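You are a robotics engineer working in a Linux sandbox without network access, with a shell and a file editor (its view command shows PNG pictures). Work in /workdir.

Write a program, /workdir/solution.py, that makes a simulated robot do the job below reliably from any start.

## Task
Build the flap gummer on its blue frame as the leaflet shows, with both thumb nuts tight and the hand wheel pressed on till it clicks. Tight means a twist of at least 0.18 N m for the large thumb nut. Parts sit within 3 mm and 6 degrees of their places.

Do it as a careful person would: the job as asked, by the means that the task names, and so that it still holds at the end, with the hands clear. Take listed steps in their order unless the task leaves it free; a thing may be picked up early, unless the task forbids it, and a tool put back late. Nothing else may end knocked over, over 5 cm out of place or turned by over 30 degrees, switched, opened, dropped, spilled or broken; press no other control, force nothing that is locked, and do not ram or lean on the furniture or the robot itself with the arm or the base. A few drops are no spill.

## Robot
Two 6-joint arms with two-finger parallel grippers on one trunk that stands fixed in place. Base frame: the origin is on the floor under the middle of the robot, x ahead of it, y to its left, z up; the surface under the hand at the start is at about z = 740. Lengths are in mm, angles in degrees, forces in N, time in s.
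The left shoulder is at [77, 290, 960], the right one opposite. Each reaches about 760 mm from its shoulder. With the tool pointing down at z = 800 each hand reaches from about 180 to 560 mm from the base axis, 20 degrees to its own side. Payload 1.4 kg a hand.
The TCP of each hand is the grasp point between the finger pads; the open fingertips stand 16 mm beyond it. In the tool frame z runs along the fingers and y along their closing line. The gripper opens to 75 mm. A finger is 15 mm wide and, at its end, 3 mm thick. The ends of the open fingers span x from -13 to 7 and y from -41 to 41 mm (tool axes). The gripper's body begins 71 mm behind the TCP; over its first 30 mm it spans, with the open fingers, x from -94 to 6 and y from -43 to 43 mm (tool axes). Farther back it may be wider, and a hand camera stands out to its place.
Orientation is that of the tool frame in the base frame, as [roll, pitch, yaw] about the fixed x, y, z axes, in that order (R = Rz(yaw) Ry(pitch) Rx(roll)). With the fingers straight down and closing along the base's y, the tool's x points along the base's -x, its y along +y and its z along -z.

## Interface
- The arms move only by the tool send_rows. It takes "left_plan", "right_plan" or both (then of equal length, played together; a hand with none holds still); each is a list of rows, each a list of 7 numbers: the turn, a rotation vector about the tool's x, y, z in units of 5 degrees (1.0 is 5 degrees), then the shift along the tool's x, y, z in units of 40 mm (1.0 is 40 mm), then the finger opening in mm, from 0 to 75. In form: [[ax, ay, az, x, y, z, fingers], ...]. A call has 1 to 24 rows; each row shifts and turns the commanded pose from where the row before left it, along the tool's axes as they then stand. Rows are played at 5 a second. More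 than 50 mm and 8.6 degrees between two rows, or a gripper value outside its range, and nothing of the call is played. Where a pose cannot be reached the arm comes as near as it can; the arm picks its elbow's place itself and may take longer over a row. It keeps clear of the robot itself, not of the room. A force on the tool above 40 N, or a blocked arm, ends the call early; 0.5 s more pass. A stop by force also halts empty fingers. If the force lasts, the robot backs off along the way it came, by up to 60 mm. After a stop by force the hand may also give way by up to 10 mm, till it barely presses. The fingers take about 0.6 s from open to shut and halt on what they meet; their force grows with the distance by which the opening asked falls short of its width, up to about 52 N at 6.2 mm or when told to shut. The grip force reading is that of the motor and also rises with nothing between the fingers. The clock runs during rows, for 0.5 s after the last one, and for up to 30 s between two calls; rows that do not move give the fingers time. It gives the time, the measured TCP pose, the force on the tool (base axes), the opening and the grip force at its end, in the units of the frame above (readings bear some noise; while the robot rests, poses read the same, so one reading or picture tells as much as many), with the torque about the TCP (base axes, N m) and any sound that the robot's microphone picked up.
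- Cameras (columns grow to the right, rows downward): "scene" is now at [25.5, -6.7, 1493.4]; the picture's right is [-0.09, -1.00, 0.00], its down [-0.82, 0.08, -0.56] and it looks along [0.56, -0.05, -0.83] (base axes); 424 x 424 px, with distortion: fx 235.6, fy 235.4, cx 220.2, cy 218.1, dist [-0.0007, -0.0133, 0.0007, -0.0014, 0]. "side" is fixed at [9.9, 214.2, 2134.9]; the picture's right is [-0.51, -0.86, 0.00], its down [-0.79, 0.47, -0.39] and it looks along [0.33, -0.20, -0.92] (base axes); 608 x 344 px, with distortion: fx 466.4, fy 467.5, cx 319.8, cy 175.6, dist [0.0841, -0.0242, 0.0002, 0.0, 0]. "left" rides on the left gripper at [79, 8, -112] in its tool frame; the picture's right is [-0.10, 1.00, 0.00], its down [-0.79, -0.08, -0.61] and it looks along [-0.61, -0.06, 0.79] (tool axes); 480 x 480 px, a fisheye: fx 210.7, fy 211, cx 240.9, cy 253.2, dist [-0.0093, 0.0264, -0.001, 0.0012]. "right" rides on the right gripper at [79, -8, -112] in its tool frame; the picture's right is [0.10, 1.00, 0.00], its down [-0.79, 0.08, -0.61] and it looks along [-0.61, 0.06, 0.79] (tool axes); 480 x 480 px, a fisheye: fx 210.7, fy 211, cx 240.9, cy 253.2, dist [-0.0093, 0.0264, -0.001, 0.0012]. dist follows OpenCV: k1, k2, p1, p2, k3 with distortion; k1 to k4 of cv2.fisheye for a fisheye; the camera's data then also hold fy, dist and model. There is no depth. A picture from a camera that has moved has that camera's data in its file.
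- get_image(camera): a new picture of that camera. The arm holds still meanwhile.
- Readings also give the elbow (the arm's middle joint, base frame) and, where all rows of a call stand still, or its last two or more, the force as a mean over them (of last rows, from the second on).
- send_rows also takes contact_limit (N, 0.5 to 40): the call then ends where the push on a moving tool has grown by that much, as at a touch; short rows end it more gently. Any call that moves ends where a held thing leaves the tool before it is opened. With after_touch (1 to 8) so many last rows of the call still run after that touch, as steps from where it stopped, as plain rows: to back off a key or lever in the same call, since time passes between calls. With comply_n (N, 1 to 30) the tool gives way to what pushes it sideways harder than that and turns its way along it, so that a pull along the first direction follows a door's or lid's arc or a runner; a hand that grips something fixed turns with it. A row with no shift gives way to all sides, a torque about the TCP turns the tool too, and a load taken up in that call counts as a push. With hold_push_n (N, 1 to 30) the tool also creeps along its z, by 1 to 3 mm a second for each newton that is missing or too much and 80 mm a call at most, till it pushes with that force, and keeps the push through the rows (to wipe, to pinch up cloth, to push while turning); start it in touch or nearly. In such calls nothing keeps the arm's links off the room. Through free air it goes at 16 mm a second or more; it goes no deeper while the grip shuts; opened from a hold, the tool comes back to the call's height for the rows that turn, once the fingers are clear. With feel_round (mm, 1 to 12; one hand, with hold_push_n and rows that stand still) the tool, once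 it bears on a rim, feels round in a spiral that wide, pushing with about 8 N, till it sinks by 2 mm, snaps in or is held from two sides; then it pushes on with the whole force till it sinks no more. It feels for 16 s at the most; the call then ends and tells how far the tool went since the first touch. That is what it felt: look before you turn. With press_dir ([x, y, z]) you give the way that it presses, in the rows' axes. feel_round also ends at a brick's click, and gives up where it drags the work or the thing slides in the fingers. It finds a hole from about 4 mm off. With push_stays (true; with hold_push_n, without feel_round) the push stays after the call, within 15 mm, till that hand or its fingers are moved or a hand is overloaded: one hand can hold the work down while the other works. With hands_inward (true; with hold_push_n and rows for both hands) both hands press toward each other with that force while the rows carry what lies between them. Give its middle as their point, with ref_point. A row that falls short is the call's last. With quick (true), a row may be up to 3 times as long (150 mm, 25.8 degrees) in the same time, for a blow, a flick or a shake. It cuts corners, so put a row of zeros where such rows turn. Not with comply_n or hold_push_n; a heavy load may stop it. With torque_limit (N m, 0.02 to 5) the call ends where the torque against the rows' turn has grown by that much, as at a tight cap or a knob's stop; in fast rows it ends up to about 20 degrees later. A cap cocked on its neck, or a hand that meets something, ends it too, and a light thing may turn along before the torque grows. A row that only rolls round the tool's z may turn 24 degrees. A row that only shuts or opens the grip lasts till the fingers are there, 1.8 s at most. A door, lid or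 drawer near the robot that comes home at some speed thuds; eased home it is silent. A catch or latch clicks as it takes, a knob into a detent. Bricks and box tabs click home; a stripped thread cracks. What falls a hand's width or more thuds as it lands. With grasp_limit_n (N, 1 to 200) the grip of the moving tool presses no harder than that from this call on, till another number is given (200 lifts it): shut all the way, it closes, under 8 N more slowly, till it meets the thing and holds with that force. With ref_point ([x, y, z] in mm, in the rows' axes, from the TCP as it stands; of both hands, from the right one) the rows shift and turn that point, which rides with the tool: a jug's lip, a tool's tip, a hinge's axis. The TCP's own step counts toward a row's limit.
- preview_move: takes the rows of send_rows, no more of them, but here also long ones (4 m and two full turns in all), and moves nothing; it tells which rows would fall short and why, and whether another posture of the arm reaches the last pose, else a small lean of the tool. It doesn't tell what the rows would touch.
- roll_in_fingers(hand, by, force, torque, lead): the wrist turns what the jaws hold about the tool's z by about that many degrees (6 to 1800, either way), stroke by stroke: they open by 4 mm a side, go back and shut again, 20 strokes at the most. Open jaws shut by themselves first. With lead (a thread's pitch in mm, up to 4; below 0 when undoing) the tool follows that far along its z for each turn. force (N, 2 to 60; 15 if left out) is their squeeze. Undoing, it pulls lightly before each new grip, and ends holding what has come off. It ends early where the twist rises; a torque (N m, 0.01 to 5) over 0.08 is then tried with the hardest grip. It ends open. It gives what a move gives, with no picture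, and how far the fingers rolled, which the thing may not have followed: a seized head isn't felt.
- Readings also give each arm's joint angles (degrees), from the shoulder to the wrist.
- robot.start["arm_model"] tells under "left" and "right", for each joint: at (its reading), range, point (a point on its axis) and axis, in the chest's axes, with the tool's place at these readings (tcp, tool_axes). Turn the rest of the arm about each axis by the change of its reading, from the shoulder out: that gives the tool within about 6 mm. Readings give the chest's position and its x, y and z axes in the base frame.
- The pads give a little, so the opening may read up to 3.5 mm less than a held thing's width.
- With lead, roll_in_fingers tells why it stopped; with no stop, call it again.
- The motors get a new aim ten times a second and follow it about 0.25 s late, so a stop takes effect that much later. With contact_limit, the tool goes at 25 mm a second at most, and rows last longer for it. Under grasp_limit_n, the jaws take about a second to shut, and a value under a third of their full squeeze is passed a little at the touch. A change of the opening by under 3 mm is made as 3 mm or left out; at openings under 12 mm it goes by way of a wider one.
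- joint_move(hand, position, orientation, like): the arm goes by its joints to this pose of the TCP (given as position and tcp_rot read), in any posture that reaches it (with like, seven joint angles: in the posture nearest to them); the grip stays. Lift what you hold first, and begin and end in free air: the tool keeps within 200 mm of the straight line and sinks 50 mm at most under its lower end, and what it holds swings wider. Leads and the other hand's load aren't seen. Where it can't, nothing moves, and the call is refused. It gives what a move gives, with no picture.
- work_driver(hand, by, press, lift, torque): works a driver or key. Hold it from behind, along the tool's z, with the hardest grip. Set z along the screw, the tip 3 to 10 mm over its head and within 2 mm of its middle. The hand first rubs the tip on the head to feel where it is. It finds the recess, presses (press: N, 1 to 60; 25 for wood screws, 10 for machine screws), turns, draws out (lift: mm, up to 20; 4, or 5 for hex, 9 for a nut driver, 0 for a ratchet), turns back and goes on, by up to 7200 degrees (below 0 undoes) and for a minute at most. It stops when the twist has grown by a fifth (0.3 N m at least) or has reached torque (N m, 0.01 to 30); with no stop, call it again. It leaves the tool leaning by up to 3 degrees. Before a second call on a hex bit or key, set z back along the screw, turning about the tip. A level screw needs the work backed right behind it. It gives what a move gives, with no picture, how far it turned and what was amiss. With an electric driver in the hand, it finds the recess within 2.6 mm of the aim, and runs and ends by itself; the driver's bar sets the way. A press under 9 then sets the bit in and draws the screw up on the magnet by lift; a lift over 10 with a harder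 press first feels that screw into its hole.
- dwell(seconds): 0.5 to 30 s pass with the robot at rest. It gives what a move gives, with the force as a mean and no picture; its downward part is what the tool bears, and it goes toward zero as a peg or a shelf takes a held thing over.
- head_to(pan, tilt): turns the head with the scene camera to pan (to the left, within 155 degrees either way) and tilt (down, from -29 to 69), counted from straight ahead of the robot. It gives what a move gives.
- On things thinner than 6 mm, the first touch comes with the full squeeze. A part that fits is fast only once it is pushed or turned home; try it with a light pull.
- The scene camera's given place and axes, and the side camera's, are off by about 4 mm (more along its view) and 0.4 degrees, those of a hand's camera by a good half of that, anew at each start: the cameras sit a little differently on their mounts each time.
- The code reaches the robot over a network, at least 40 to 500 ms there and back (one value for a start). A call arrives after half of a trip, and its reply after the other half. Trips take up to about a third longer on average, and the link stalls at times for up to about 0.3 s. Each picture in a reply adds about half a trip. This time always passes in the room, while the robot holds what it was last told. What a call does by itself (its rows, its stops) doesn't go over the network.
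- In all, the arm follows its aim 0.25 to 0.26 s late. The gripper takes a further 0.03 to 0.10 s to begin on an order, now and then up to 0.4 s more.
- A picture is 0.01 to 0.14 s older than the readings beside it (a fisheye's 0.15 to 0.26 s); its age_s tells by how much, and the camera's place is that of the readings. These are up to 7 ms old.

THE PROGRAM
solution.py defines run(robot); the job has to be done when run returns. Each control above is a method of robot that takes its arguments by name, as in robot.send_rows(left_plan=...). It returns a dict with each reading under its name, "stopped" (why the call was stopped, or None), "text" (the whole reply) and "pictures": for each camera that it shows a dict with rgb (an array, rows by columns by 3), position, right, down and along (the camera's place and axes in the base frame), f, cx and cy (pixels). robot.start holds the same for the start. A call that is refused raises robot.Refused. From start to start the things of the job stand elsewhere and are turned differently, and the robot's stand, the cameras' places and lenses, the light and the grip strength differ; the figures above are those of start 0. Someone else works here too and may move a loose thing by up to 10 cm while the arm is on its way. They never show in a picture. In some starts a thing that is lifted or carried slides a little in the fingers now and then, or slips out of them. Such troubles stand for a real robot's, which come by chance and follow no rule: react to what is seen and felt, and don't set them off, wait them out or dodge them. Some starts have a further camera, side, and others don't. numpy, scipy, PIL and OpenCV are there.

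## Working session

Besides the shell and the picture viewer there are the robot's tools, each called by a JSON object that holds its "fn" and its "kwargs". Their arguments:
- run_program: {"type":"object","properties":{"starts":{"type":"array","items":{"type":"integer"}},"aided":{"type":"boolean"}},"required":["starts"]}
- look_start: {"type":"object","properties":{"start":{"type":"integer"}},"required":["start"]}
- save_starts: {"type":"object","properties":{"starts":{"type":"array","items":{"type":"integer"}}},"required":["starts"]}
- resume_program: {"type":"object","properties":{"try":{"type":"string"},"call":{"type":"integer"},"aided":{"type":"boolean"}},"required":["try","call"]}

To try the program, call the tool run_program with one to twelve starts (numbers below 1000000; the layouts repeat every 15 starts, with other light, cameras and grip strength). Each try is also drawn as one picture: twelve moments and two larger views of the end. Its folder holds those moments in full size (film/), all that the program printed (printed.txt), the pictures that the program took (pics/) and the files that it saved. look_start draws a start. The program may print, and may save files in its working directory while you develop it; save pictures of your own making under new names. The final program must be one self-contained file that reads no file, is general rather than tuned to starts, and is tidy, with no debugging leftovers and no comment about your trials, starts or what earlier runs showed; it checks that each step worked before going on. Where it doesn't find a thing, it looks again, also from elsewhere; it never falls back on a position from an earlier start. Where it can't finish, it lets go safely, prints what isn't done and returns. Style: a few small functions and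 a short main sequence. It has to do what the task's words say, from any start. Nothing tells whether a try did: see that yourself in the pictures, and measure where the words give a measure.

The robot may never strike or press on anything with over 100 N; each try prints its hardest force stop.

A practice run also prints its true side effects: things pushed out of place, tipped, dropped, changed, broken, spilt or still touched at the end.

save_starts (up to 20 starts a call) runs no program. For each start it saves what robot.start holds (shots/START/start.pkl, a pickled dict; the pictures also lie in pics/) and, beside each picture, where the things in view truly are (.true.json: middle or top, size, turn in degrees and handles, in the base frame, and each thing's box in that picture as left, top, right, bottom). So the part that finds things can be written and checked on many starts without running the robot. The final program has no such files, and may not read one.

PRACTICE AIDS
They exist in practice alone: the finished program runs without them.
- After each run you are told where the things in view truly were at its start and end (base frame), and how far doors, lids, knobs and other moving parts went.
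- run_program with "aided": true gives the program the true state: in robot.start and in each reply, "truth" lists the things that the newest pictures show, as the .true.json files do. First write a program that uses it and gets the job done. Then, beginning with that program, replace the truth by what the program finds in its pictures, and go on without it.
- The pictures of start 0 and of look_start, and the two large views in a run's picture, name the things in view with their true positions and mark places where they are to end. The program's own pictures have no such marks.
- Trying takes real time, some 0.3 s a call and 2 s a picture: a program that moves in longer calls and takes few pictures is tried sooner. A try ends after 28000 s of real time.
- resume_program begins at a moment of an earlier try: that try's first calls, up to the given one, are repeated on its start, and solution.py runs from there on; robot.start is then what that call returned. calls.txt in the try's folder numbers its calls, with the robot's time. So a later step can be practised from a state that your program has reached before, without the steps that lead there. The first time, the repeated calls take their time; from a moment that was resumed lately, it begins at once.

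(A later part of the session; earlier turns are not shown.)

```bash
cd /workdir; cat src/e_finding.py src/h_survey.py
```

```text
# ---------------------------------------------------------------- finding things

LYING = np.array([1.5, 1.5, 10, 10, 10, 5])
CELL = 2.0


class TopView:
    """A view laid flat on the bench, as if seen from straight above."""

    def __init__(self, view, size=460):
        self.view, self.eye, self.size = view, view.pose[:3, 3], size
        ahead = view.pose[:3, :3] @ [0, -.35, .94]
        middle = self.eye[:2] + 200 * ahead[:2]
        steps = (np.arange(size) - size / 2) * CELL
        self.steps = np.float32(middle[:, None] + steps)
        pixels = view.project(carry(inv(view.pose).astype(np.float32), self.grid))
        rgb, self.seen = view.sample(pixels), view.inside(pixels) & ~view.hidden(pixels)
        around = cv2.medianBlur((rgb.mean(-1) * 100).clip(0, 255).astype(np.uint8), 81).astype(np.float32) / 100
        self.tint = np.float16(tint(rgb / around.clip(.6, 1.5)[..., None]))
        slope = ((cv2.Sobel(rgb, -1, 1, 0) + 1j * cv2.Sobel(rgb, -1, 0, 1)) ** 2).sum(-1) / (rgb.mean(-1) + .3) ** 2
        slope *= self.seen / (np.abs(slope) + 1)
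        self.slope = cv2.GaussianBlur(slope.real, (0, 0), .8) + 1j * cv2.GaussianBlur(slope.imag, (0, 0), .8)
        self.seen &= norm(self.grid - self.eye) < 560
        self.plain = self.seen & (np.abs(self.slope) < .08) & (np.abs(tint(rgb)) < [.2, .08, .55]).all(-1)
        self.busy = self.seen & (cv2.blur(np.abs(self.slope), (25, 25)) > .03)

    @property
    def grid(self):
        return np.dstack(np.broadcast_arrays(self.steps[0], self.steps[1][:, None], np.float32(BENCH)))

    def at(self, chart, places):
        return cv2.remap(np.uint8(chart), np.float32(places - self.steps[:, 0]) / CELL, None, cv2.INTER_NEAREST)

    def shows(self, place, radius):
        """Whether most of the bench around a place is in this view."""
        return self.at(self.seen, place[:2] + radius * np.array([[(0, 0), (.7, 0), (-.7, 0), (0, .7), (0, -.7)]])).sum() > 3

    def candidates(self, kind, most, bench=None):
        """Likely poses of a kind of thing, with scores for its colour and outline."""
        _, rest, level, colour, symmetry = KINDS[kind][:5]
        shape, wanted = SHAPES[kind], np.array(COLOURS[colour], np.float32)
        scale = (self.eye[2] - BENCH) / (self.eye[2] - BENCH - rest - level)
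        off = ((self.tint - wanted) / np.float32([.15 + .3 * abs(wanted[0]), .2, .6]))[..., np.isfinite(wanted)]
        alike = self.seen * np.exp(-(off ** 2).sum(-1) / 2)
        level_points = np.abs(shape.points[:, 2] - level) < (16 if kind == "block" else .5)
        rim = np.flatnonzero(level_points & (np.abs(shape.tangents[:, 2]) < .1))
        rim = rim[np.linspace(0, len(rim) - 1, 40).astype(int)]
        body = np.vstack([solid.corners for solid in shape.solids if solid.colour == list(COLOURS).index(colour)])
        area = body.min(0) + np.ptp(body, axis=0) * np.mgrid[.2:.8:4j, .2:.8:3j, 0:1].reshape(3, -1).T
        possible = self.busy & (cv2.dilate(alike, np.ones((int(shape.radius / 6) + 1,) * 2)) > .5)
        spots = np.flatnonzero(possible & (bench.at(bench.top, self.grid) if bench else True))[::1 + int(shape.radius / 35)].astype(np.int32)
        yaws = np.arange(0, symmetry or 1, 30 if kind in ("frame", "block") else 400 / shape.radius)
        scores = np.zeros((len(yaws), len(spots)), np.float32)
        for score, rotation in zip(scores, about("z", yaws)):
            on_rim, on_area = (np.int32(np.round(points @ rotation.T * scale / CELL) @ [1, self.size, 0])[:, None] + spots
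                               for points in (shape.points[rim], area))
            due = -np.conj(shape.tangents[rim] @ rotation.T @ [1, 1j, 0]).astype(np.complex64) ** 2
            outline = (due @ self.slope.take(on_rim, mode="clip")).real / len(rim)
            score += (outline + (colour != "steel") * .3) * alike.take(on_area, mode="clip").mean(0)
        places = self.eye + (self.grid.reshape(-1, 3)[spots] - self.eye) / scale - level * UP
        best, found = scores.max(0), []
        while len(found) < most and (best > .17).any():
            i = best.argmax()
            found.append((pose(about("z", yaws[scores[:, i].argmax()]), places[i]), best[i]))
            best = best * (norm(places - places[i]) > max(25, shape.radius / 2))
        return found


def in_axes(where, spread):
    """A spread of turns and shifts along the base's axes, in the axes of a pose."""
    return np.sqrt(np.square(spread, dtype=float).reshape(2, 3) @ where[:3, :3] ** 2).ravel()


def examine(view, kind, guess, reach=8, others=(), spread=LYING, yaws=None):
    """The best fit of a thing near a guess whose turn is uncertain."""
    shape = SHAPES[kind]
    middle = shift(*carry(guess, shape.middle)[0])
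    yaws = yaws or range(0, KINDS[kind].period or 1, 15 if kind in ("frame", "block") else 180)
    try:
        slid = sorted((slide(view, shape, middle @ pose(about("z", yaw)) @ inv(middle) @ guess, reach, others) for yaw in yaws),
                      key=lambda item: -item[1])
        blurs = (4, 3, 1.5, .8) if shape.radius > 60 else (2, 1.2, .8)
        return max((refine(view, shape, where, in_axes(where, spread), others, blurs) for where, _ in slid[:2]),
                   key=lambda fit: fit.share)
    except Trouble:
        return Fit(view, guess, 0, None)


def agreeing(kind, fits, within):
    """The mean share of those fits that agree with each other, and the good ones among them."""
    if not fits:
        return 0, []
    off = np.array([[difference(a.pose, alike(kind, b.pose, a.pose)) for b in fits] for a in fits])
    agree, shares = (norm(off[..., 3:]) < within) & (norm(off[..., :3]) < 15), np.array([fit.share for fit in fits])
    shares = shares * agree[(agree @ shares ** 4).argmax()]
    return shares.sum() / (len(fits) + .5), [fits[i] for i in np.argsort(-shares) if shares[i] > .7 * shares.max()]


def frame_fits(views, others=()):
    """Fits of the frame in all the views that show it, even if the cameras' places are still rough."""
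    tops, rough = [TopView(view) for view in views], np.array([5, 5, 10, 25, 25, 20])
    fits = [examine(top.view, "frame", guess, 40, others, rough) for top in tops for guess, _ in top.candidates("frame", 2)]
    best = max(fits, key=lambda fit: fit.share, default=None)
    if best is None or best.share < .3:
        raise Trouble("the frame is not to be seen")
    guess = levelled("frame", best.pose)
    fits += [examine(top.view, "frame", guess, 50, others, rough, (-7, 0, 7)) for top in tops if top.shows(guess[:3, 3], 60)]
    return agreeing("frame", list({fit.view: fit for fit in sorted(fits, key=lambda fit: fit.share)}.values()), 60)[1]


def nearest_views(tops, place, radius):
    return [top.view for top in sorted(tops, key=lambda top: norm(top.eye - place)) if top.shows(place, radius)]


def confirm(tops, kind, guess, others=(), most=4, yaws=None):
    """Fits a thing in the nearest views that show its place."""
    radius = SHAPES[kind].radius
    views = nearest_views(tops, guess[:3, 3], radius)[:most]
    return agreeing(kind, [examine(view, kind, guess, 9 + radius / 6, others, yaws=yaws) for view in views], 20)


def identify(tops, kind, place, others, ways):
    """Tries a thing in these stances, and turned all ways, at a place where something shows. Gives a sighting."""
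    radius = SHAPES[kind].radius
    turns = [range(0, 360 if way[2, 2] < .9 else KINDS[kind].period or 1, int(np.clip(600 / radius, 7, 20))) for way in ways]
    fits = [examine(view, kind, on_bench(*place[:2], 0) @ way, 14 + radius / 5, others, yaws=yaws)
            for view in nearest_views(tops, place, radius)[:2] for way, yaws in zip(ways, turns)]
    tried = [confirm(tops, kind, levelled(kind, fit.pose), others, 3, [0])
             for fit in sorted(fits, key=lambda fit: -fit.share)[:3] if fit.share > .2]
    share, fits = max(tried, key=lambda item: item[0], default=(0, []))
    return share, kind, fits


def sightings(tops, bench, kinds, others=()):
    """Things of these kinds in the top views, each as its support, its kind and its fits."""
    found = []
    for kind in kinds:
        count, groups = KINDS[kind].count, []
        rest = sorted((item for top in tops for item in top.candidates(kind, count + 1, bench)), key=lambda item: -item[1])
        while rest:
            same = norm(np.array([(guess - rest[0][0])[:2, 3] for guess, _ in rest])) < 15 + SHAPES[kind].radius * .4
            group, rest = (list(itertools.compress(rest, which)) for which in (same, ~same))
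            groups.append((sum(score for _, score in group[:3]), group[0][0]))
        groups = [(score, guess) for score, guess in groups if "roller" in kind or bench.around(Thing(kind, guess).corners, far=40) > .3]
        for score, guess in sorted(groups, key=lambda item: -item[0])[:count + 3]:
            share, fits = confirm(tops, kind, guess, others)
            found.append((share * score ** .5, kind, fits))
    return found


class Bench:
    """A map of the bench: what lies behind its front edge, and where its top shows bare."""
    STEP, SIZE = 4, 500

    def __init__(self, tops, frame):
        self.places = np.float32((np.mgrid[:self.SIZE, :self.SIZE][::-1].transpose(1, 2, 0) - self.SIZE / 2) * self.STEP)
        seen, plain = self.votes(tops)
        hull = ConvexHull(self.places[self.joined(plain > .55 * seen, frame)])
        lengths = norm(np.diff(hull.points[hull.simplices], axis=1))[:, 0]
        front = hull.equations[(lengths * hull.equations[:, 2].clip(-1, 1)).argmax()]
        self.top = self.places @ front[:2] + front[2] < 0
        self.bare, self.strange = self.top & (plain > .3 * seen), self.top

    def joined(self, chart, frame):
        """The part of a chart that hangs together with the frame's place."""
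        labels = cv2.connectedComponents(cv2.erode(np.uint8(chart), np.ones((3, 3))) | self.covered([frame.corners], 50))[1]
        return labels == self.at(labels, frame.place)

    def votes(self, tops, things=()):
        """For each cell, in how many views it shows beside these things, and in how many it looks plain."""
        seen = plain = 0
        for top in tops:
            rays = [thing.corners - top.eye for thing in things]
            free = 1 - self.covered([top.eye + ray * (BENCH - top.eye[2]) / np.minimum(ray[:, 2:], -40) for ray in rays], 8)
            seen, plain = seen + free * top.at(top.seen, self.places), plain + free * top.at(top.plain, self.places)
        return seen, plain

    def spots(self, tops, things):
        """The places of small things in these views which the known things do not explain."""
        seen, plain = self.votes(tops, things)
        strange = cv2.morphologyEx(np.uint8(self.top & (plain < .45 * seen)), cv2.MORPH_OPEN, np.ones((4, 4)))
        _, _, sizes, middles = cv2.connectedComponentsWithStats(strange)
        places = [np.r_[(middle - self.SIZE / 2) * self.STEP, BENCH] for size, middle in zip(sizes, middles) if size[4] < 1200]
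        return [place for place in places if self.around(place[None], 44, 68) > .3]

    def cells(self, places):
        return np.int32(places[..., :2] / self.STEP + self.SIZE / 2 + .5).clip(0, self.SIZE - 1)

    def at(self, chart, places):
        return chart[tuple(np.moveaxis(self.cells(places), -1, 0)[::-1])]

    def covered(self, corners, margin=0):
        """The cells under each of these sets of points."""
        chart = np.zeros((self.SIZE, self.SIZE), np.uint8)
        for points in corners:
            cv2.fillConvexPoly(chart, cv2.convexHull(self.cells(points)), 1)
        return cv2.dilate(chart, cv2.getStructuringElement(cv2.MORPH_ELLIPSE, (margin // self.STEP * 2 + 1,) * 2))

    def around(self, corners, near=16, far=28):
        """How much of the top is bare around these points."""
        return self.bare[self.covered([corners], far) > self.covered([corners], near)].mean()

    def account_for(self, tops, things):
        """What the known things cover or hide counts as bare."""
        seen, plain = self.votes(tops, things)
        bare = (plain > .3 * seen) | self.covered([thing.corners for thing in things], 16) | (seen == 0) & (norm(self.places) < 750)
        self.bare = self.top & self.joined(cv2.morphologyEx(bare, cv2.MORPH_CLOSE, np.ones((4, 4))), things[0])
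        self.strange = cv2.dilate(cv2.erode(np.uint8(self.top > self.bare), np.ones((8, 8))), np.ones((20, 20)))

    def room(self, corners, edge=True):
        """For each cell, how far it is from strange things, from these sets of points and from the bench's edge."""
        free = self.bare if edge else self.bare | cv2.dilate(np.uint8(~self.top), np.ones((7, 7)))
        return cv2.distanceTransform(np.uint8(free > self.covered(corners)), cv2.DIST_L2, 5) * self.STEP


def align_camera(hand, views):
    """Corrects the camera's place on the gripper by how the fingers show in its pictures."""
    fingers = Shape(*finger(-1, hand.gap, colour="black")[:2], *finger(1, hand.gap, colour="black")[:2])
    fits = [refine(view, fingers, hand.tool_at(view.joints), [.2, .2, .2, 3, 3, 3], None, (4, 3, 2, 1, .8)) for view in views]
    best = sorted(fits, key=lambda fit: -fit.share)[:5]
    hand.mount = shift(*-np.median([(hand.mount @ fit.in_camera)[:3, 3] for fit in best], 0)) @ hand.mount


def calibrate(hands, seen):
    """Finds the joints' zero errors, and the things' poses, with which all the fits of each thing agree."""
    things = [thing for thing, _ in seen]
    index, fits = zip(*[(i, fit) for i, (_, fits) in enumerate(seen) for fit in fits])
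    views = list({id(fit.view): fit.view for fit in fits}.values())
    start, in_camera = np.array([thing.pose for thing in things]), np.array([fit.in_camera for fit in fits])
    for where, i, fit in zip(in_camera, index, fits):
        where[:] = inv(fit.view.pose) @ alike(things[i].kind, fit.pose, start[i])
    floor = np.diag(np.square([.4, .4, .4, 1.5, 1.5, 1.5]))
    weights = np.array([np.linalg.cholesky(inv(inv(fit.certainty / 4 + 1e-4 * np.eye(6)) + floor)).T for fit in fits])
    weights[[KINDS[things[i].kind].period == 0 for i in index], :, 2] = 0

    def errors(values):
        for hand, offsets in zip(hands, values[:12].reshape(2, 6)):
            hand.offsets = offsets
        moves = values[12:].reshape(-1, 3)
        poses = pose(about("z", moves[:, 2]) @ start[:, :3, :3], start[:, :3, 3] + moves * [1, 1, 0])
        for thing, where in zip(things, poses):
            thing.put(where)
        cameras = {id(view): view.pose for view in views}
        off = difference(np.array([cameras[id(fit.view)] for fit in fits]) @ in_camera, poses[list(index)])
        return np.r_[np.einsum("ijk,ik->ij", weights, off).ravel(), values[:12] / np.tile([.7, 1, 1, 2, 2, 2], 2), values[12:] / 50]

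    values = np.r_[hands[0].offsets, hands[1].offsets, np.zeros(3 * len(things))]
    errors(least_squares(errors, values, loss="soft_l1", x_scale="jac", max_nfev=15).x)


def overlap(a, b):
    """Whether the middle of one thing lies within the outline of the other, or nearly."""
    return any((np.abs(carry(inv(p.pose) @ q.pose, q.shape.middle)[0] - p.shape.middle)
                < p.shape.high - p.shape.middle + 12).all() for p, q in ((a, b), (b, a)))


def newcomer(things, kind, fits):
    """The thing that these fits show, if one of its kind is missing and its place is not taken."""
    if fits and missing(things, kind):
        new = Thing(kind, levelled(kind, fits[0].pose))
        return None if any(overlap(new, thing) for thing in things if thing.kind in KINDS) else new


def add_things(things, found, least):
    """Adds the likeliest of the sightings; gives the new things with their fits."""
    added = []
    for support, kind, fits in sorted(found, key=lambda item: -item[0]):
        if support > least and (new := newcomer(things, kind, fits)):
            things.append(new)
            added.append((new, fits))
    return added


def missing(things, kind):
    return sum(thing.kind == kind for thing in things) < KINDS[kind].count


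def add_furniture(tops, things):
    """Adds the rest under the feed table, and the rack, on which the brass roller lies beside the red one."""
    kinds, added = {thing.kind: thing.pose for thing in things if not thing.on}, []
    if "table" in kinds and "rest" not in kinds:
        things.append(Thing("rest", kinds["table"] @ shift(z=-KINDS["table"].rest)))
    if "red roller" in kinds and missing(things, "brass roller"):
        racks = [Thing("rack", kinds["red roller"] @ shift(0, s * 40, -KINDS["red roller"].rest)) for s in BOTH]
        tried = [confirm(tops, "brass roller", kinds["red roller"] @ shift(0, s * 80), [*things, rack])
                 for s, rack in zip(BOTH, racks)]
        (share, fits), rack = max(zip(tried, racks), key=lambda item: item[0][0])
        added = add_things(things, [(share, "brass roller", fits)], .15)
        things += [rack] if added and "rack" not in kinds else []
    return added


# ---------------------------------------------------------------- looking over the bench

# Where the left hand looks from, and mirrored the right: swing and reach from the shoulder, tilt and turn of the tool.
TOUR = [(110, 340, 15, 0), (90, 300, 5, -20), (75, 440, 30, 0), (50, 330, 10, 30), (40, 470, 35, -10), (15, 330, 10, 0),
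        (10, 480, 35, 45), (-10, 330, 5, 50), (-20, 480, 40, -10), (-25, 400, 20, -60), (-45, 470, 40, 20), (-55, 330, 10, -30)]


def glance(work, hand, swing, reach, tilt, spin):
    """A view from high over the bench."""
    around = about("z", swing)
    travel(work, hand, pose(around @ about("z", spin) @ about("y", -tilt) @ DOWN, hand.shoulder + around @ [reach, 0, -35]))
    return hand.look()


def look_at(work, place):
    """Views of a place from two sides, by the nearer hand."""
    hand = min(work.hands, key=lambda hand: norm(hand.shoulder - place))
    x, y, _ = place - hand.shoulder
    swing, reach = np.degrees(np.arctan2(y, x)), np.clip(np.hypot(x, y) - 40, 260, 570)
    return [glance(work, hand, swing + s * 2500 / reach, reach, (reach - 260) / 7, -s * 25) for s in BOTH]


def find_frame(work, views):
    """Finds the frame, and with its help the errors of the arms."""
    for hand in work.hands:
        align_camera(hand, [view for view in views if view.hand is hand][:8])
    fits = frame_fits(views, work.mounted)
    work.frame.put(levelled("frame", fits[0].pose))
    calibrate(work.hands, [(work.frame, fits)])
    return [(work.frame, fits)]


def look_closer(work, tops, found):
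    """Goes through the weak sightings and the unexplained spots for what is still missing."""
    bench, ways = work.bench, {kind: stances(kind)[:None if work.mishaps or work.tours > 1 else 1] for kind in KINDS}
    work.things = things = work.besides(*[part for part in work.loose if part.shape.radius < 45 and bench.around(part.corners) < .7])
    found = found + [identify(tops, kind, place, things, ways[kind]) for kind in KINDS if missing(things, kind)
                     for place in bench.spots(tops, things) + [place for lost, place in work.lost if lost == kind][-5:]]
    tried, visited = [], [np.zeros(3)]
    for support, kind, fits in sorted(found, key=lambda item: -item[0]):
        new = newcomer(things, kind, fits)
        if new and support > .15 and len(visited) < 8 and min(norm(hand.shoulder - new.place) for hand in work.hands) < 840:
            if norm(visited - new.place).min() > 60:
                visited.append(new.place)
                tops += [TopView(view) for view in look_at(work, new.place)]
            share, _, fits = identify(tops, kind, new.place, things, ways[kind])
            tried.append((share * min(1, bench.around(new.corners) + .3) ** 2, kind, fits))
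            add_things(things, tried, .42)
    add_things(things, tried, .3)


def survey(work):
    """Looks over the whole bench and finds all that is not yet mounted."""
    views, aside = [], (0, 8, -8)[work.tours % 3]
    work.tours += 1
    for hand in work.hands:
        hand.opening = 75
        views += [glance(work, hand, (swing + aside) * hand.side, reach, tilt, (spin + 2 * aside) * hand.side)
                  for swing, reach, tilt, spin in TOUR]
    seen, tops = find_frame(work, views), [TopView(view) for view in views]
    work.forget(*work.loose)
    things, work.bench = work.things, Bench(tops, work.frame)
    found = sightings(tops, work.bench, [kind for kind in KINDS if missing(things, kind) and kind != "brass roller"], things)
    calibrate(work.hands, seen + add_things(things, found, .45) + add_furniture(tops, things))
    work.bench.account_for(tops, things)
    look_closer(work, tops, found)
    add_furniture(tops, work.things)
    work.bench.account_for(tops, work.things)


def take_stock(work, kind):
    """Surveys the bench, each time from other places, till a loose part of this kind is found."""
    for _ in range(3):
        with contextlib.suppress(Trouble):
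            survey(work)
            if any(part.kind == kind for part in work.loose):
                return
    raise Unfinished(f"the {kind} is not to be found")


def search(work, kind, place):
    """Looks for a lost part around a place."""
    tops = [TopView(view) for view in look_at(work, place)]
    places = [spot for spot in (place, *work.bench.spots(tops, work.things)) if norm((spot - place)[:2]) < 220]
    found = [identify(tops, kind, spot, work.things, stances(kind)) for spot in places]
    add_things(work.things, found + sightings(tops, work.bench, [kind], work.things), .38)
```

```bash
cd /workdir; cat src/f_planning.py src/j_fasten.py src/k_main.py
```

```text
# ---------------------------------------------------------------- planning

Grasp = collections.namedtuple("Grasp", "tool width length cost")
Leg = collections.namedtuple("Leg", "hand grasp opening source target")
PAD = shift(2, 0, -9)


def clearance(points, things):
    """How far each set of points keeps from the things and the robot's mount, which count as solid down to the bench."""
    gaps = np.full(points.shape[:-1], 25.0)
    for thing in [*things, Thing("mount", on_bench(0, 0, 0))]:
        shape, where, corners = thing.shape, thing.pose, thing.corners
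        near = ((points > corners.min(0) - [25, 25, 200]) & (points < corners.max(0) + 25)).all(-1)
        if near.any():
            normals = shape.normals @ where[:3, :3].T
            offsets = shape.offsets + normals @ where[:3, 3] + 1e3 * (normals[:, 2] < -.3)
            outside = points[near].astype(np.float32) @ normals.T.astype(np.float32) - offsets.astype(np.float32)
            gaps[near] = np.minimum(gaps[near], np.maximum.reduceat(outside, shape.first, 1).min(1))
    return gaps.min(-1)


@functools.lru_cache
def grasps(kind):
    """The ways to hold a part: the tool's pose in the part's axes, and how far from their pads the fingers still
    flank it. Those at 45 degrees also suit a fallen part."""
    found, tip, size = [], finger(1, 0)[0].corners, SHAPES[kind].high
    flips = (0, 180) if KINDS[kind].period == 360 else (0,)
    tilts = (*range(-50, 51, 10), -45, 45, 53, 56, 59, *([-135, 135] if kind == "block" else []))
    for axis, width, height, lowest, reach, across in KINDS[kind].grips:
        half = size[int(axis == "x")]
        for flip, tilt in itertools.product(flips, tilts):
            offs = {-reach: 5, reach: 5, 0: 0} | ({3 - half: 12} if tilt >= 50 and "roller" not in kind else {})
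            for off, cost in offs.items():
                tool = pose(about("y", -tilt) @ DOWN, (off, across, height)) @ PAD
                x, _, z = carry(tool, tip).T
                beyond = max(0, (x * np.sign(tilt)).max() - half + .5) * np.sign(tilt) * (tilt % 90 == 45)
                raised = max(0, lowest - z.min()) if abs(tilt) < 90 else min(0, size[2] - .5 - z.max())
                tool = shift(-beyond, 0, raised) @ tool
                x, _, z = carry(tool, finger_points(0)).T
                length = np.abs(x[z < size[2] + 2].clip(-half, half) - off).max()
                if length < half or not across:
                    tool = pose(about("z", flip + 90 * (axis == "x"))) @ tool
                    found.append(Grasp(tool, width, length, cost + across / 10))
    return found


def strain(hand, tools, rise):
    """How awkward it is for an arm to take these poses and to rise straight up from them."""
    tilts = np.degrees(np.arccos(-tools[..., 2, 2].clip(-1, 1)))
    costs, able = np.full(tilts.shape, np.inf), tilts < 62
    margins = np.minimum(hand.margin(tools[able]), hand.margin(shift(z=rise) @ tools[able]))
    stretch = np.maximum(-46 - hand.joints_for(tools[able])[..., 2], 0)
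    costs[able] = np.where(margins > 1.5, 8 * np.exp(-np.abs(margins) / 8) + stretch / 2, np.inf)
    return costs + (tilts / 40) ** 2


def yielding(hand, tool, force):
    """How far the command has to lead the tool for it to exert a force, as a cost; too long a lead stops the arm."""
    joints = hand.joints_for(tool)
    led = joints + hand.give(joints, tool[:3, 3], force)
    lead = norm((hand.tool_at(led) - tool)[:3, 3])
    return lead / 15 if lead < 120 and (led > LOWEST).all() and (led < HIGHEST).all() else np.inf


def crowding(hand, tool, gap, things, least):
    """How near the hand comes to the things and the bench at this pose, as a cost."""
    hull = hand.hull(hand.joints_for(tool), gap)
    heights = hull[:, 2] - BENCH
    room = min(clearance(hull, things), np.where(norm(hull - tool[:3, 3]) < 60, 10 * heights + 20, heights - 1).min())
    return 5 * np.exp(-room / 3) if room > least else np.inf


def unlucky(work, tools):
    """A cost for poses like those of earlier mishaps."""
    alikes = [(np.abs((tools - tool)[..., :2, :]) < [.3, .3, .3, 40]).all((-1, -2)) for tool in work.mishaps]
    return 4 * sum(alikes, np.zeros(tools.shape[:-2]))


class Station:
    """Places at which a part may rest, with what it costs to have each hand and grasp there. The fingers open by
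    play on each side. A part that really lies askew to a place is turned into it as they shut."""

    def __init__(self, work, kind, places, things, rise=30, play=8, least=2, really=None):
        self.hands, self.grasps, self.things, self.least = work.hands, grasps(kind), things, least
        self.poses = np.reshape(places, (-1, 1, 4, 4)) @ symmetries(kind)
        self.tools = self.poses[:, :, None] @ np.array([grasp.tool for grasp in self.grasps])
        widths, lengths = np.transpose([(grasp.width, grasp.length) for grasp in self.grasps])
        extra, pads = 0, self.tools @ inv(PAD)
        if really is not None:
            back = (really @ inv(places))[:, None, None]
            askew, off = np.arccos(back[..., 0, 0].clip(-1, 1)), norm((back @ pads - pads)[..., :2, 3])
            widths = widths / np.cos(askew) + 2 * lengths * np.tan(askew) + 2 * off
            extra = np.where((widths < 68) & (off < 8), 25 * askew + off, np.inf)
        self.openings = np.broadcast_to(np.minimum(widths + 2 * play, 75), self.tools.shape[:3])
        self.costs = np.array([strain(hand, self.tools, rise) for hand in self.hands]) + extra + unlucky(work, self.tools)
        self.checked = np.zeros(self.costs.shape, bool)

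    def best(self):
        """The cost for each place and each pair of hand and grasp."""
        return np.hstack(self.costs.min(2))

    def check(self, place, pair):
        """Gives the part's best pose for this pair, the opening, and whether the cost already included the crowding."""
        side, grasp = divmod(pair, len(self.grasps))
        at = side, place, self.costs[side, place, :, grasp].argmin(), grasp
        known, self.checked[at] = self.checked[at], True
        if not known:
            self.costs[at] += crowding(self.hands[side], self.tools[at[1:]], self.openings[at[1:]], self.things, self.least)
        return self.poses[at[1:3]], self.openings[at[1:]], known


def route(*stations):
    """The cheapest way of a part through these stations, as its cost and its legs."""
    hands, ways = stations[0].hands, stations[0].grasps
    price = np.tile([grasp.cost for grasp in ways], len(hands)) + 8
    for _ in range(800):
        totals, choices = np.zeros(1), []
        for here, there in zip(stations, stations[1:]):
            holding = totals[:, None] + here.best() + price
            arriving = holding.min(0) + there.best()
            totals = arriving.min(1)
            choices.insert(0, (here, there, holding.argmin(0), arriving.argmin(1)))
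        if not np.isfinite(totals.min()):
            break
        place, legs, sure = totals.argmin(), [], True
        for here, there, origins, pairs in choices:
            pair, (side, grasp) = pairs[place], divmod(pairs[place], len(ways))
            (target, _, a), (source, opening, b) = there.check(place, pair), here.check(origins[pair], pair)
            place, sure = origins[pair], sure and a and b
            legs.insert(0, Leg(hands[side], ways[grasp], opening, source, target))
        if sure:
            return totals.min(), legs
    return np.inf, []


def start_station(work, part):
    """Where a part lies, also as turned about its middle or, if it is long, about an end."""
    yaws = [] if "roller" in part.kind or not KINDS[part.kind].period else [-15, 15, -30, 30, -42, 42]
    pivots = carry(part.pose, [(x, 0, 0) for x in (0, -75, 75) if abs(x) < part.shape.high[0]])
    places = [pose(about("z", yaw), pivot) @ shift(*-pivot) @ part.pose for yaw in yaws for pivot in pivots]
    return Station(work, part.kind, np.array([part.pose, *places]), work.besides(part), really=part.pose)


def seat_station(work, kind, where, things):
    """A part's seat. It is best seen from above and in the usual grip; a nut needs room to turn, the wheel a firm push."""
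    rise = max(KINDS[kind].gates, default=0) + 12 + BENCH - where[2, 3]
    station = Station(work, kind, where, things, max(rise, 25), 3, -2)
    if kind == "nut":
        arcs = np.cumprod([np.roll(station.costs < 9, i, 2) for i in range(14)], 0).sum(0) + .01
        station.costs += 20 / arcs + 200 / arcs.max((2, 3), keepdims=True) - 220 / 14
    sight = station.tools[..., :3, :3] @ (inv(PAD) - work.hands[0].mount)[:3, 3]
    slant = norm(sight[..., :2]) / np.maximum(-sight[..., 2], 1)
    station.costs += 8 * np.clip(slant - .7, 0, 3) if kind in SMALL else 3 * np.clip(slant - 1.5, 0, 3) * (kind != "wheel")
    station.costs += [0 if grasp.width == KINDS[kind].grips[0].width else 10 if kind in SMALL else np.inf for grasp in station.grasps]
    for at in np.argwhere(np.isfinite(station.costs)) if kind == "wheel" else ():
        station.costs[tuple(at)] += yielding(work.hands[at[0]], station.tools[tuple(at[1:])], -28 * where[:3, 2])
    return station


def free_station(work, part, ways):
    """Free places on the bench at which a part may be set down in these stances."""
    bench, shape, places = work.bench, part.shape, []
    room = bench.room([*work.reserved, *(thing.corners for thing in work.besides(part))])
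    reach = np.min([norm(bench.places - hand.shoulder[:2]) for hand in work.hands], 0)
    merit = np.where(room > 20 + shape.high[:2].min(), np.minimum(room - shape.radius, 45) - np.abs(reach - 390) / 6, -np.inf)
    while len(places) < 36 and merit.max() > -150:
        places.append(bench.places.reshape(-1, 2)[merit.argmax()])
        merit[norm(bench.places - places[-1]) < 50] = -np.inf
    poses = [on_bench(*place, yaw) @ shift(z=-carry(way, shape.corners)[:, 2].min()) @ way
             for place in places for way in ways for yaw in range(0, KINDS[part.kind].period or 1, 30)]
    poses = [where for where in poses if bench.at(room, carry(where, shape.points[::5])).min() > 20]
    return Station(work, part.kind, poses or [on_bench(2000, 0, 0)], work.besides(part))


def plan(work, part, goal, direct=True):
    """The cost and the legs that take a part to its goal, straight or by way of free places."""
    source = start_station(work, part)
    routes = [route(source, goal) if direct else (np.inf, [])]
    if routes[0][0] > 21 and "roller" not in part.kind:
        upright = free_station(work, part, stances(part.kind)[:1])
        first = free_station(work, part, stances(part.kind)[1:3]) if part.pose[2, 2] < -.5 else upright
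        routes += [route(source, first, goal)]
        routes += [route(source, first, upright, goal)] if routes[1][0] > 36 else []
    return min(routes, key=lambda item: item[0])


# ---------------------------------------------------------------- thumb nuts and hand wheel

# The twist, in N m, that counts as tight: well over what is asked, since the joints' friction is in the reading.
TIGHT = .36


def sweep(hand, axis, tool):
    """The tool's poses in a clockwise turn about the z axis of a pose, as far as the arm follows."""
    tools = axis @ pose(about("z", -np.arange(0, 240, 5))) @ inv(axis) @ tool
    return tools[:max(2, np.argmin(np.r_[strain(hand, tools, 5) < 9, False]))]


def longest_sweep(hand, axis):
    """The longest turn with the fingers around a nut; a slight tilt keeps the wrist over the stud."""
    sweeps = [(sweep(hand, axis, axis @ pose(about("z", yaw) @ about("y", -tilt) @ DOWN, 6 * UP) @ PAD), tilt)
              for yaw in range(0, 360, 5) for tilt in (0, 6, 12, 20, 30)]
    return max(sweeps, key=lambda item: len(item[0]) - abs(item[1] - 12) / 4)[0]


def twist(hand, tools):
    """Turns what the fingers hold, pressing lightly. Gives the torque at the end."""
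    hand.lead = hand.give(hand.joints, tools[0, :3, 3], -4 * UP)
    hand.glide(hand.joints_for(tools[1:]), 1.25, False)
    hand.lead = np.zeros(6)
    return hand.reply[hand.name + "_wrist_torque"][2]


def tighten(hand, tools):
    """Turns the nut with a firm grip, a little at a time, till it is tight or the stroke ends."""
    hand.grip(0)
    return any(twist(hand, tools[first:first + 13]) > TIGHT for first in range(0, len(tools) - 1, 12))


def screw_on(work, hand, seat):
    """Sets the held nut on its stud and turns it, stroke by stroke, till it is tight."""
    nut, frame, gate = hand.held, work.frame, KINDS["nut"].gates[0]
    arrive(work, hand, shift(z=gate + 30 - seat[2, 3]) @ seat)
    with contextlib.suppress(Trouble):
        enter(work, hand, seat, gate, 1.9)
        twist(hand, sweep(hand, pose(place=nut.place), hand.pose))
    if hand.gripping and work.in_frame(nut)[2] > gate - 1.5:
        raise Trouble("the nut does not go on its stud")
    let_go(work, hand, frame, 30 * UP)
    stroke, height = inv(frame.pose) @ longest_sweep(hand, frame.pose @ seat), 6.5
    travel(work, hand, shift(z=35) @ frame.pose @ stroke[0])
    see_frame(work, hand.look(), 10)
    hand.opening = 45
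    lower(hand, frame.pose @ stroke[0])
    for _ in range(1400 // len(stroke)):
        off = see_mounted(work, hand.look(), nut, seat, (height, 0, 3, 7))
        if off is None:
            raise Trouble("the nut is not on its stud")
        height, tools = off[5], frame.pose @ stroke
        hand.settle(tools[0], nut.place, np.array([2, 2, 4, 1.2, 1.2, 2]), tries=2)
        if height > 3:
            hand.grip(0, 20)
            twist(hand, tools)
        elif tighten(hand, tools):
            return release(hand)
        hand.grip(45)
        hand.glide(hand.joints_for(tools[norm(hand.joints_for(tools) - hand.joints).argmin()::-1]), 1.25)
        hand.jump(hand.aim)
    raise Unfinished("the nut does not get tight")


def push_home(hand, goal, way):
    """Pushes what the fingers hold along a direction, harder and harder, till it snaps in."""
    start, hand.heard = pose(goal[:3, :3], hand.pose[:3, 3]), ""
    for force in range(4, 33, 4):
        hand.lead = hand.give(hand.joints, hand.held.place, force * way)
        hand.move(shift(*way * ((hand.pose - start)[:3, 3] @ way + 2)) @ start, .1, False)
        if "snap" in hand.heard or "click" in hand.heard:
            return True
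    return False


def feel_height(work, hand, seat):
    """Lets the held wheel's hub down on the shaft's end, which tells how high it truly is."""
    wheel, resting = hand.held, shift(6, 0, 12.2) @ seat
    lower(hand, holding(hand, work.frame.pose @ shift(z=15) @ resting))
    line_up(work, hand, resting, True)
    for _ in range(4):
        before = wheel.place[2]
        hand.dip(wheel.place, 10)
        if before - wheel.place[2] < 4.5:
            return along_sight(wheel, hand.eye, resting[2, 3] - work.in_frame(wheel)[2])
    raise Trouble("the wheel's hub does not meet the shaft")


def thread(work, hand, seat):
    """Rubs the held wheel's hub up and down the shaft's end; tells whether it slid over it."""
    wheel, frame = hand.held, work.frame
    for out, rise in ((19, 18), (18, 0)):
        lower(hand, holding(hand, frame.pose @ shift(out, 0, rise) @ seat))
    hand.settle(holding(hand, frame.pose @ shift(17) @ seat), wheel.place, np.array([1.5, 1.5, 1.5, .6, .6, .6]))
    for aside, rise in ((0, 0), (0, 0), (0, 5), (0, -5), (0, 8), (0, -8), (2, 7), (-2, -7), (-2, 7), (2, -7), (0, 0)):
        hand.lead = hand.give(hand.joints, wheel.place, -3 * frame.pose[:3, 0])
        out = work.in_frame(wheel)[0] - seat[0, 3]
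        hand.move(holding(hand, frame.pose @ shift(min(out - 2, 13), aside, rise) @ seat), .06, False)
        if (off := work.in_frame(wheel) - seat[:3, 3])[0] < 9:
            return norm(off[1:]) < 5
    return False


def press_on(work, hand, seat):
    """Slides the held hand wheel on to the roller's shaft and presses till it clicks."""
    frame = work.frame
    arrive(work, hand, shift(25, 0, 35) @ seat)
    for _ in range(4):
        with contextlib.suppress(Trouble):
            feel_height(work, hand, seat)
            if thread(work, hand, seat) and push_home(hand, holding(hand, frame.pose @ seat), -frame.pose[:3, 0]):
                return let_go(work, hand, frame, frame.pose[:3, :3] @ [30, 0, 30])
        if not hand.gripping:
            break
        hand.lead = np.zeros(6)
        for rise in (work.in_frame(hand.held)[2] - seat[2, 3], 30):
            lower(hand, holding(hand, frame.pose @ shift(22, 0, rise) @ seat), False)
    raise Trouble("the hand wheel does not click")


# ---------------------------------------------------------------- the job

TRIES = 14


def recover(work, part, trouble, leg=None):
    """After a mishap: puts a part that is still held back where it came from, or else looks for it."""
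    print(f"Trying again, since {trouble}.")
    hand, place = min(work.hands, key=lambda hand: hand.pose[2, 3]), part.place
    hand.lead = np.zeros(6)
    work.mishaps.append(hand.pose)
    if hand.held and hand.gripping:
        with contextlib.suppress(Trouble):
            hand.move(shift(z=max(0, BENCH + 150 - part.corners[:, 2].min())) @ hand.pose, .5, False)
            return set_down(work, hand, leg.source, True)
    work.forget(part)
    release(hand)
    search(work, part.kind, place)


def take_along(work, part, legs):
    """Takes a part along the first of its legs, to a free place or to its seat; tells whether it got there."""
    leg = legs[0]
    seat = inv(work.frame.pose) @ leg.target
    try:
        if not pick(work, part, leg):
            return False
        if len(legs) > 1:
            set_down(work, leg.hand, leg.target)
        else:
            {"nut": screw_on, "wheel": press_on}.get(part.kind, mount)(work, leg.hand, seat)
        return True
    except Trouble as trouble:
        recover(work, part, trouble, leg)
        return False


def set_aside(work, part, site):
    """Moves a part to a free place from which it is easily mounted once the frame stands at this site."""
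    for _ in range(3):
        legs = plan(work, part, seat_station(work, part.kind, site @ dict(STEPS)[part.kind], []), False)[1]
        if not legs or take_along(work, part, legs) or part not in work.things:
            return


def advance(work, kind, seat, attempt):
    """Brings the handiest part of a kind one move nearer to its seat; tells whether it is mounted."""
    plans = [(*plan(work, part, seat_station(work, kind, work.frame.pose @ seat, work.besides(part))), part)
             for part in work.loose if part.kind == kind]
    if not plans:
        return take_stock(work, kind)
    _, legs, part = min(plans, key=lambda item: item[0])
    far = min(norm((hand.shoulder - part.place)[:2]) for hand in work.hands) > 600 and "roller" not in kind
    if far and route(*[start_station(work, part)] * 2)[0] > (30 if kind in ("cap", "nut", "trough") and attempt < 3 else 70):
        try:
            return draw_nearer(work, part)
        except Trouble as trouble:
            return recover(work, part, trouble)
    if not legs:
        raise Unfinished(f"the {kind} cannot be brought to its place")
    return take_along(work, part, legs) and len(legs) == 1


def deliver(work, kind, seat):
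    for attempt in range(TRIES):
        with contextlib.suppress(Trouble):
            if advance(work, kind, seat, attempt):
                return
    raise Unfinished(f"the {kind} could not be fitted")


def withdraw(work, hand):
    """Sets down what the hand still holds, and takes it out of the way."""
    with contextlib.suppress(Trouble):
        if hand.held:
            set_down(work, hand, levelled(hand.held.kind, hand.held.pose), True)
        hand.opening = 75
        park(work, hand)


def run(robot):
    work, steps = Work(robot), list(STEPS)
    try:
        take_stock(work, "brass roller")
        bring_frame(work)
        while steps:
            deliver(work, *steps[0])
            del steps[0]
    except (Trouble, Unfinished, robot.Refused) as reason:
        print(f"Stopping, since {reason}. Not fitted: {', '.join(kind for kind, _ in steps)}.")
    for hand in sorted(work.hands, key=lambda hand: hand.pose[2, 3]):
        withdraw(work, hand)
```

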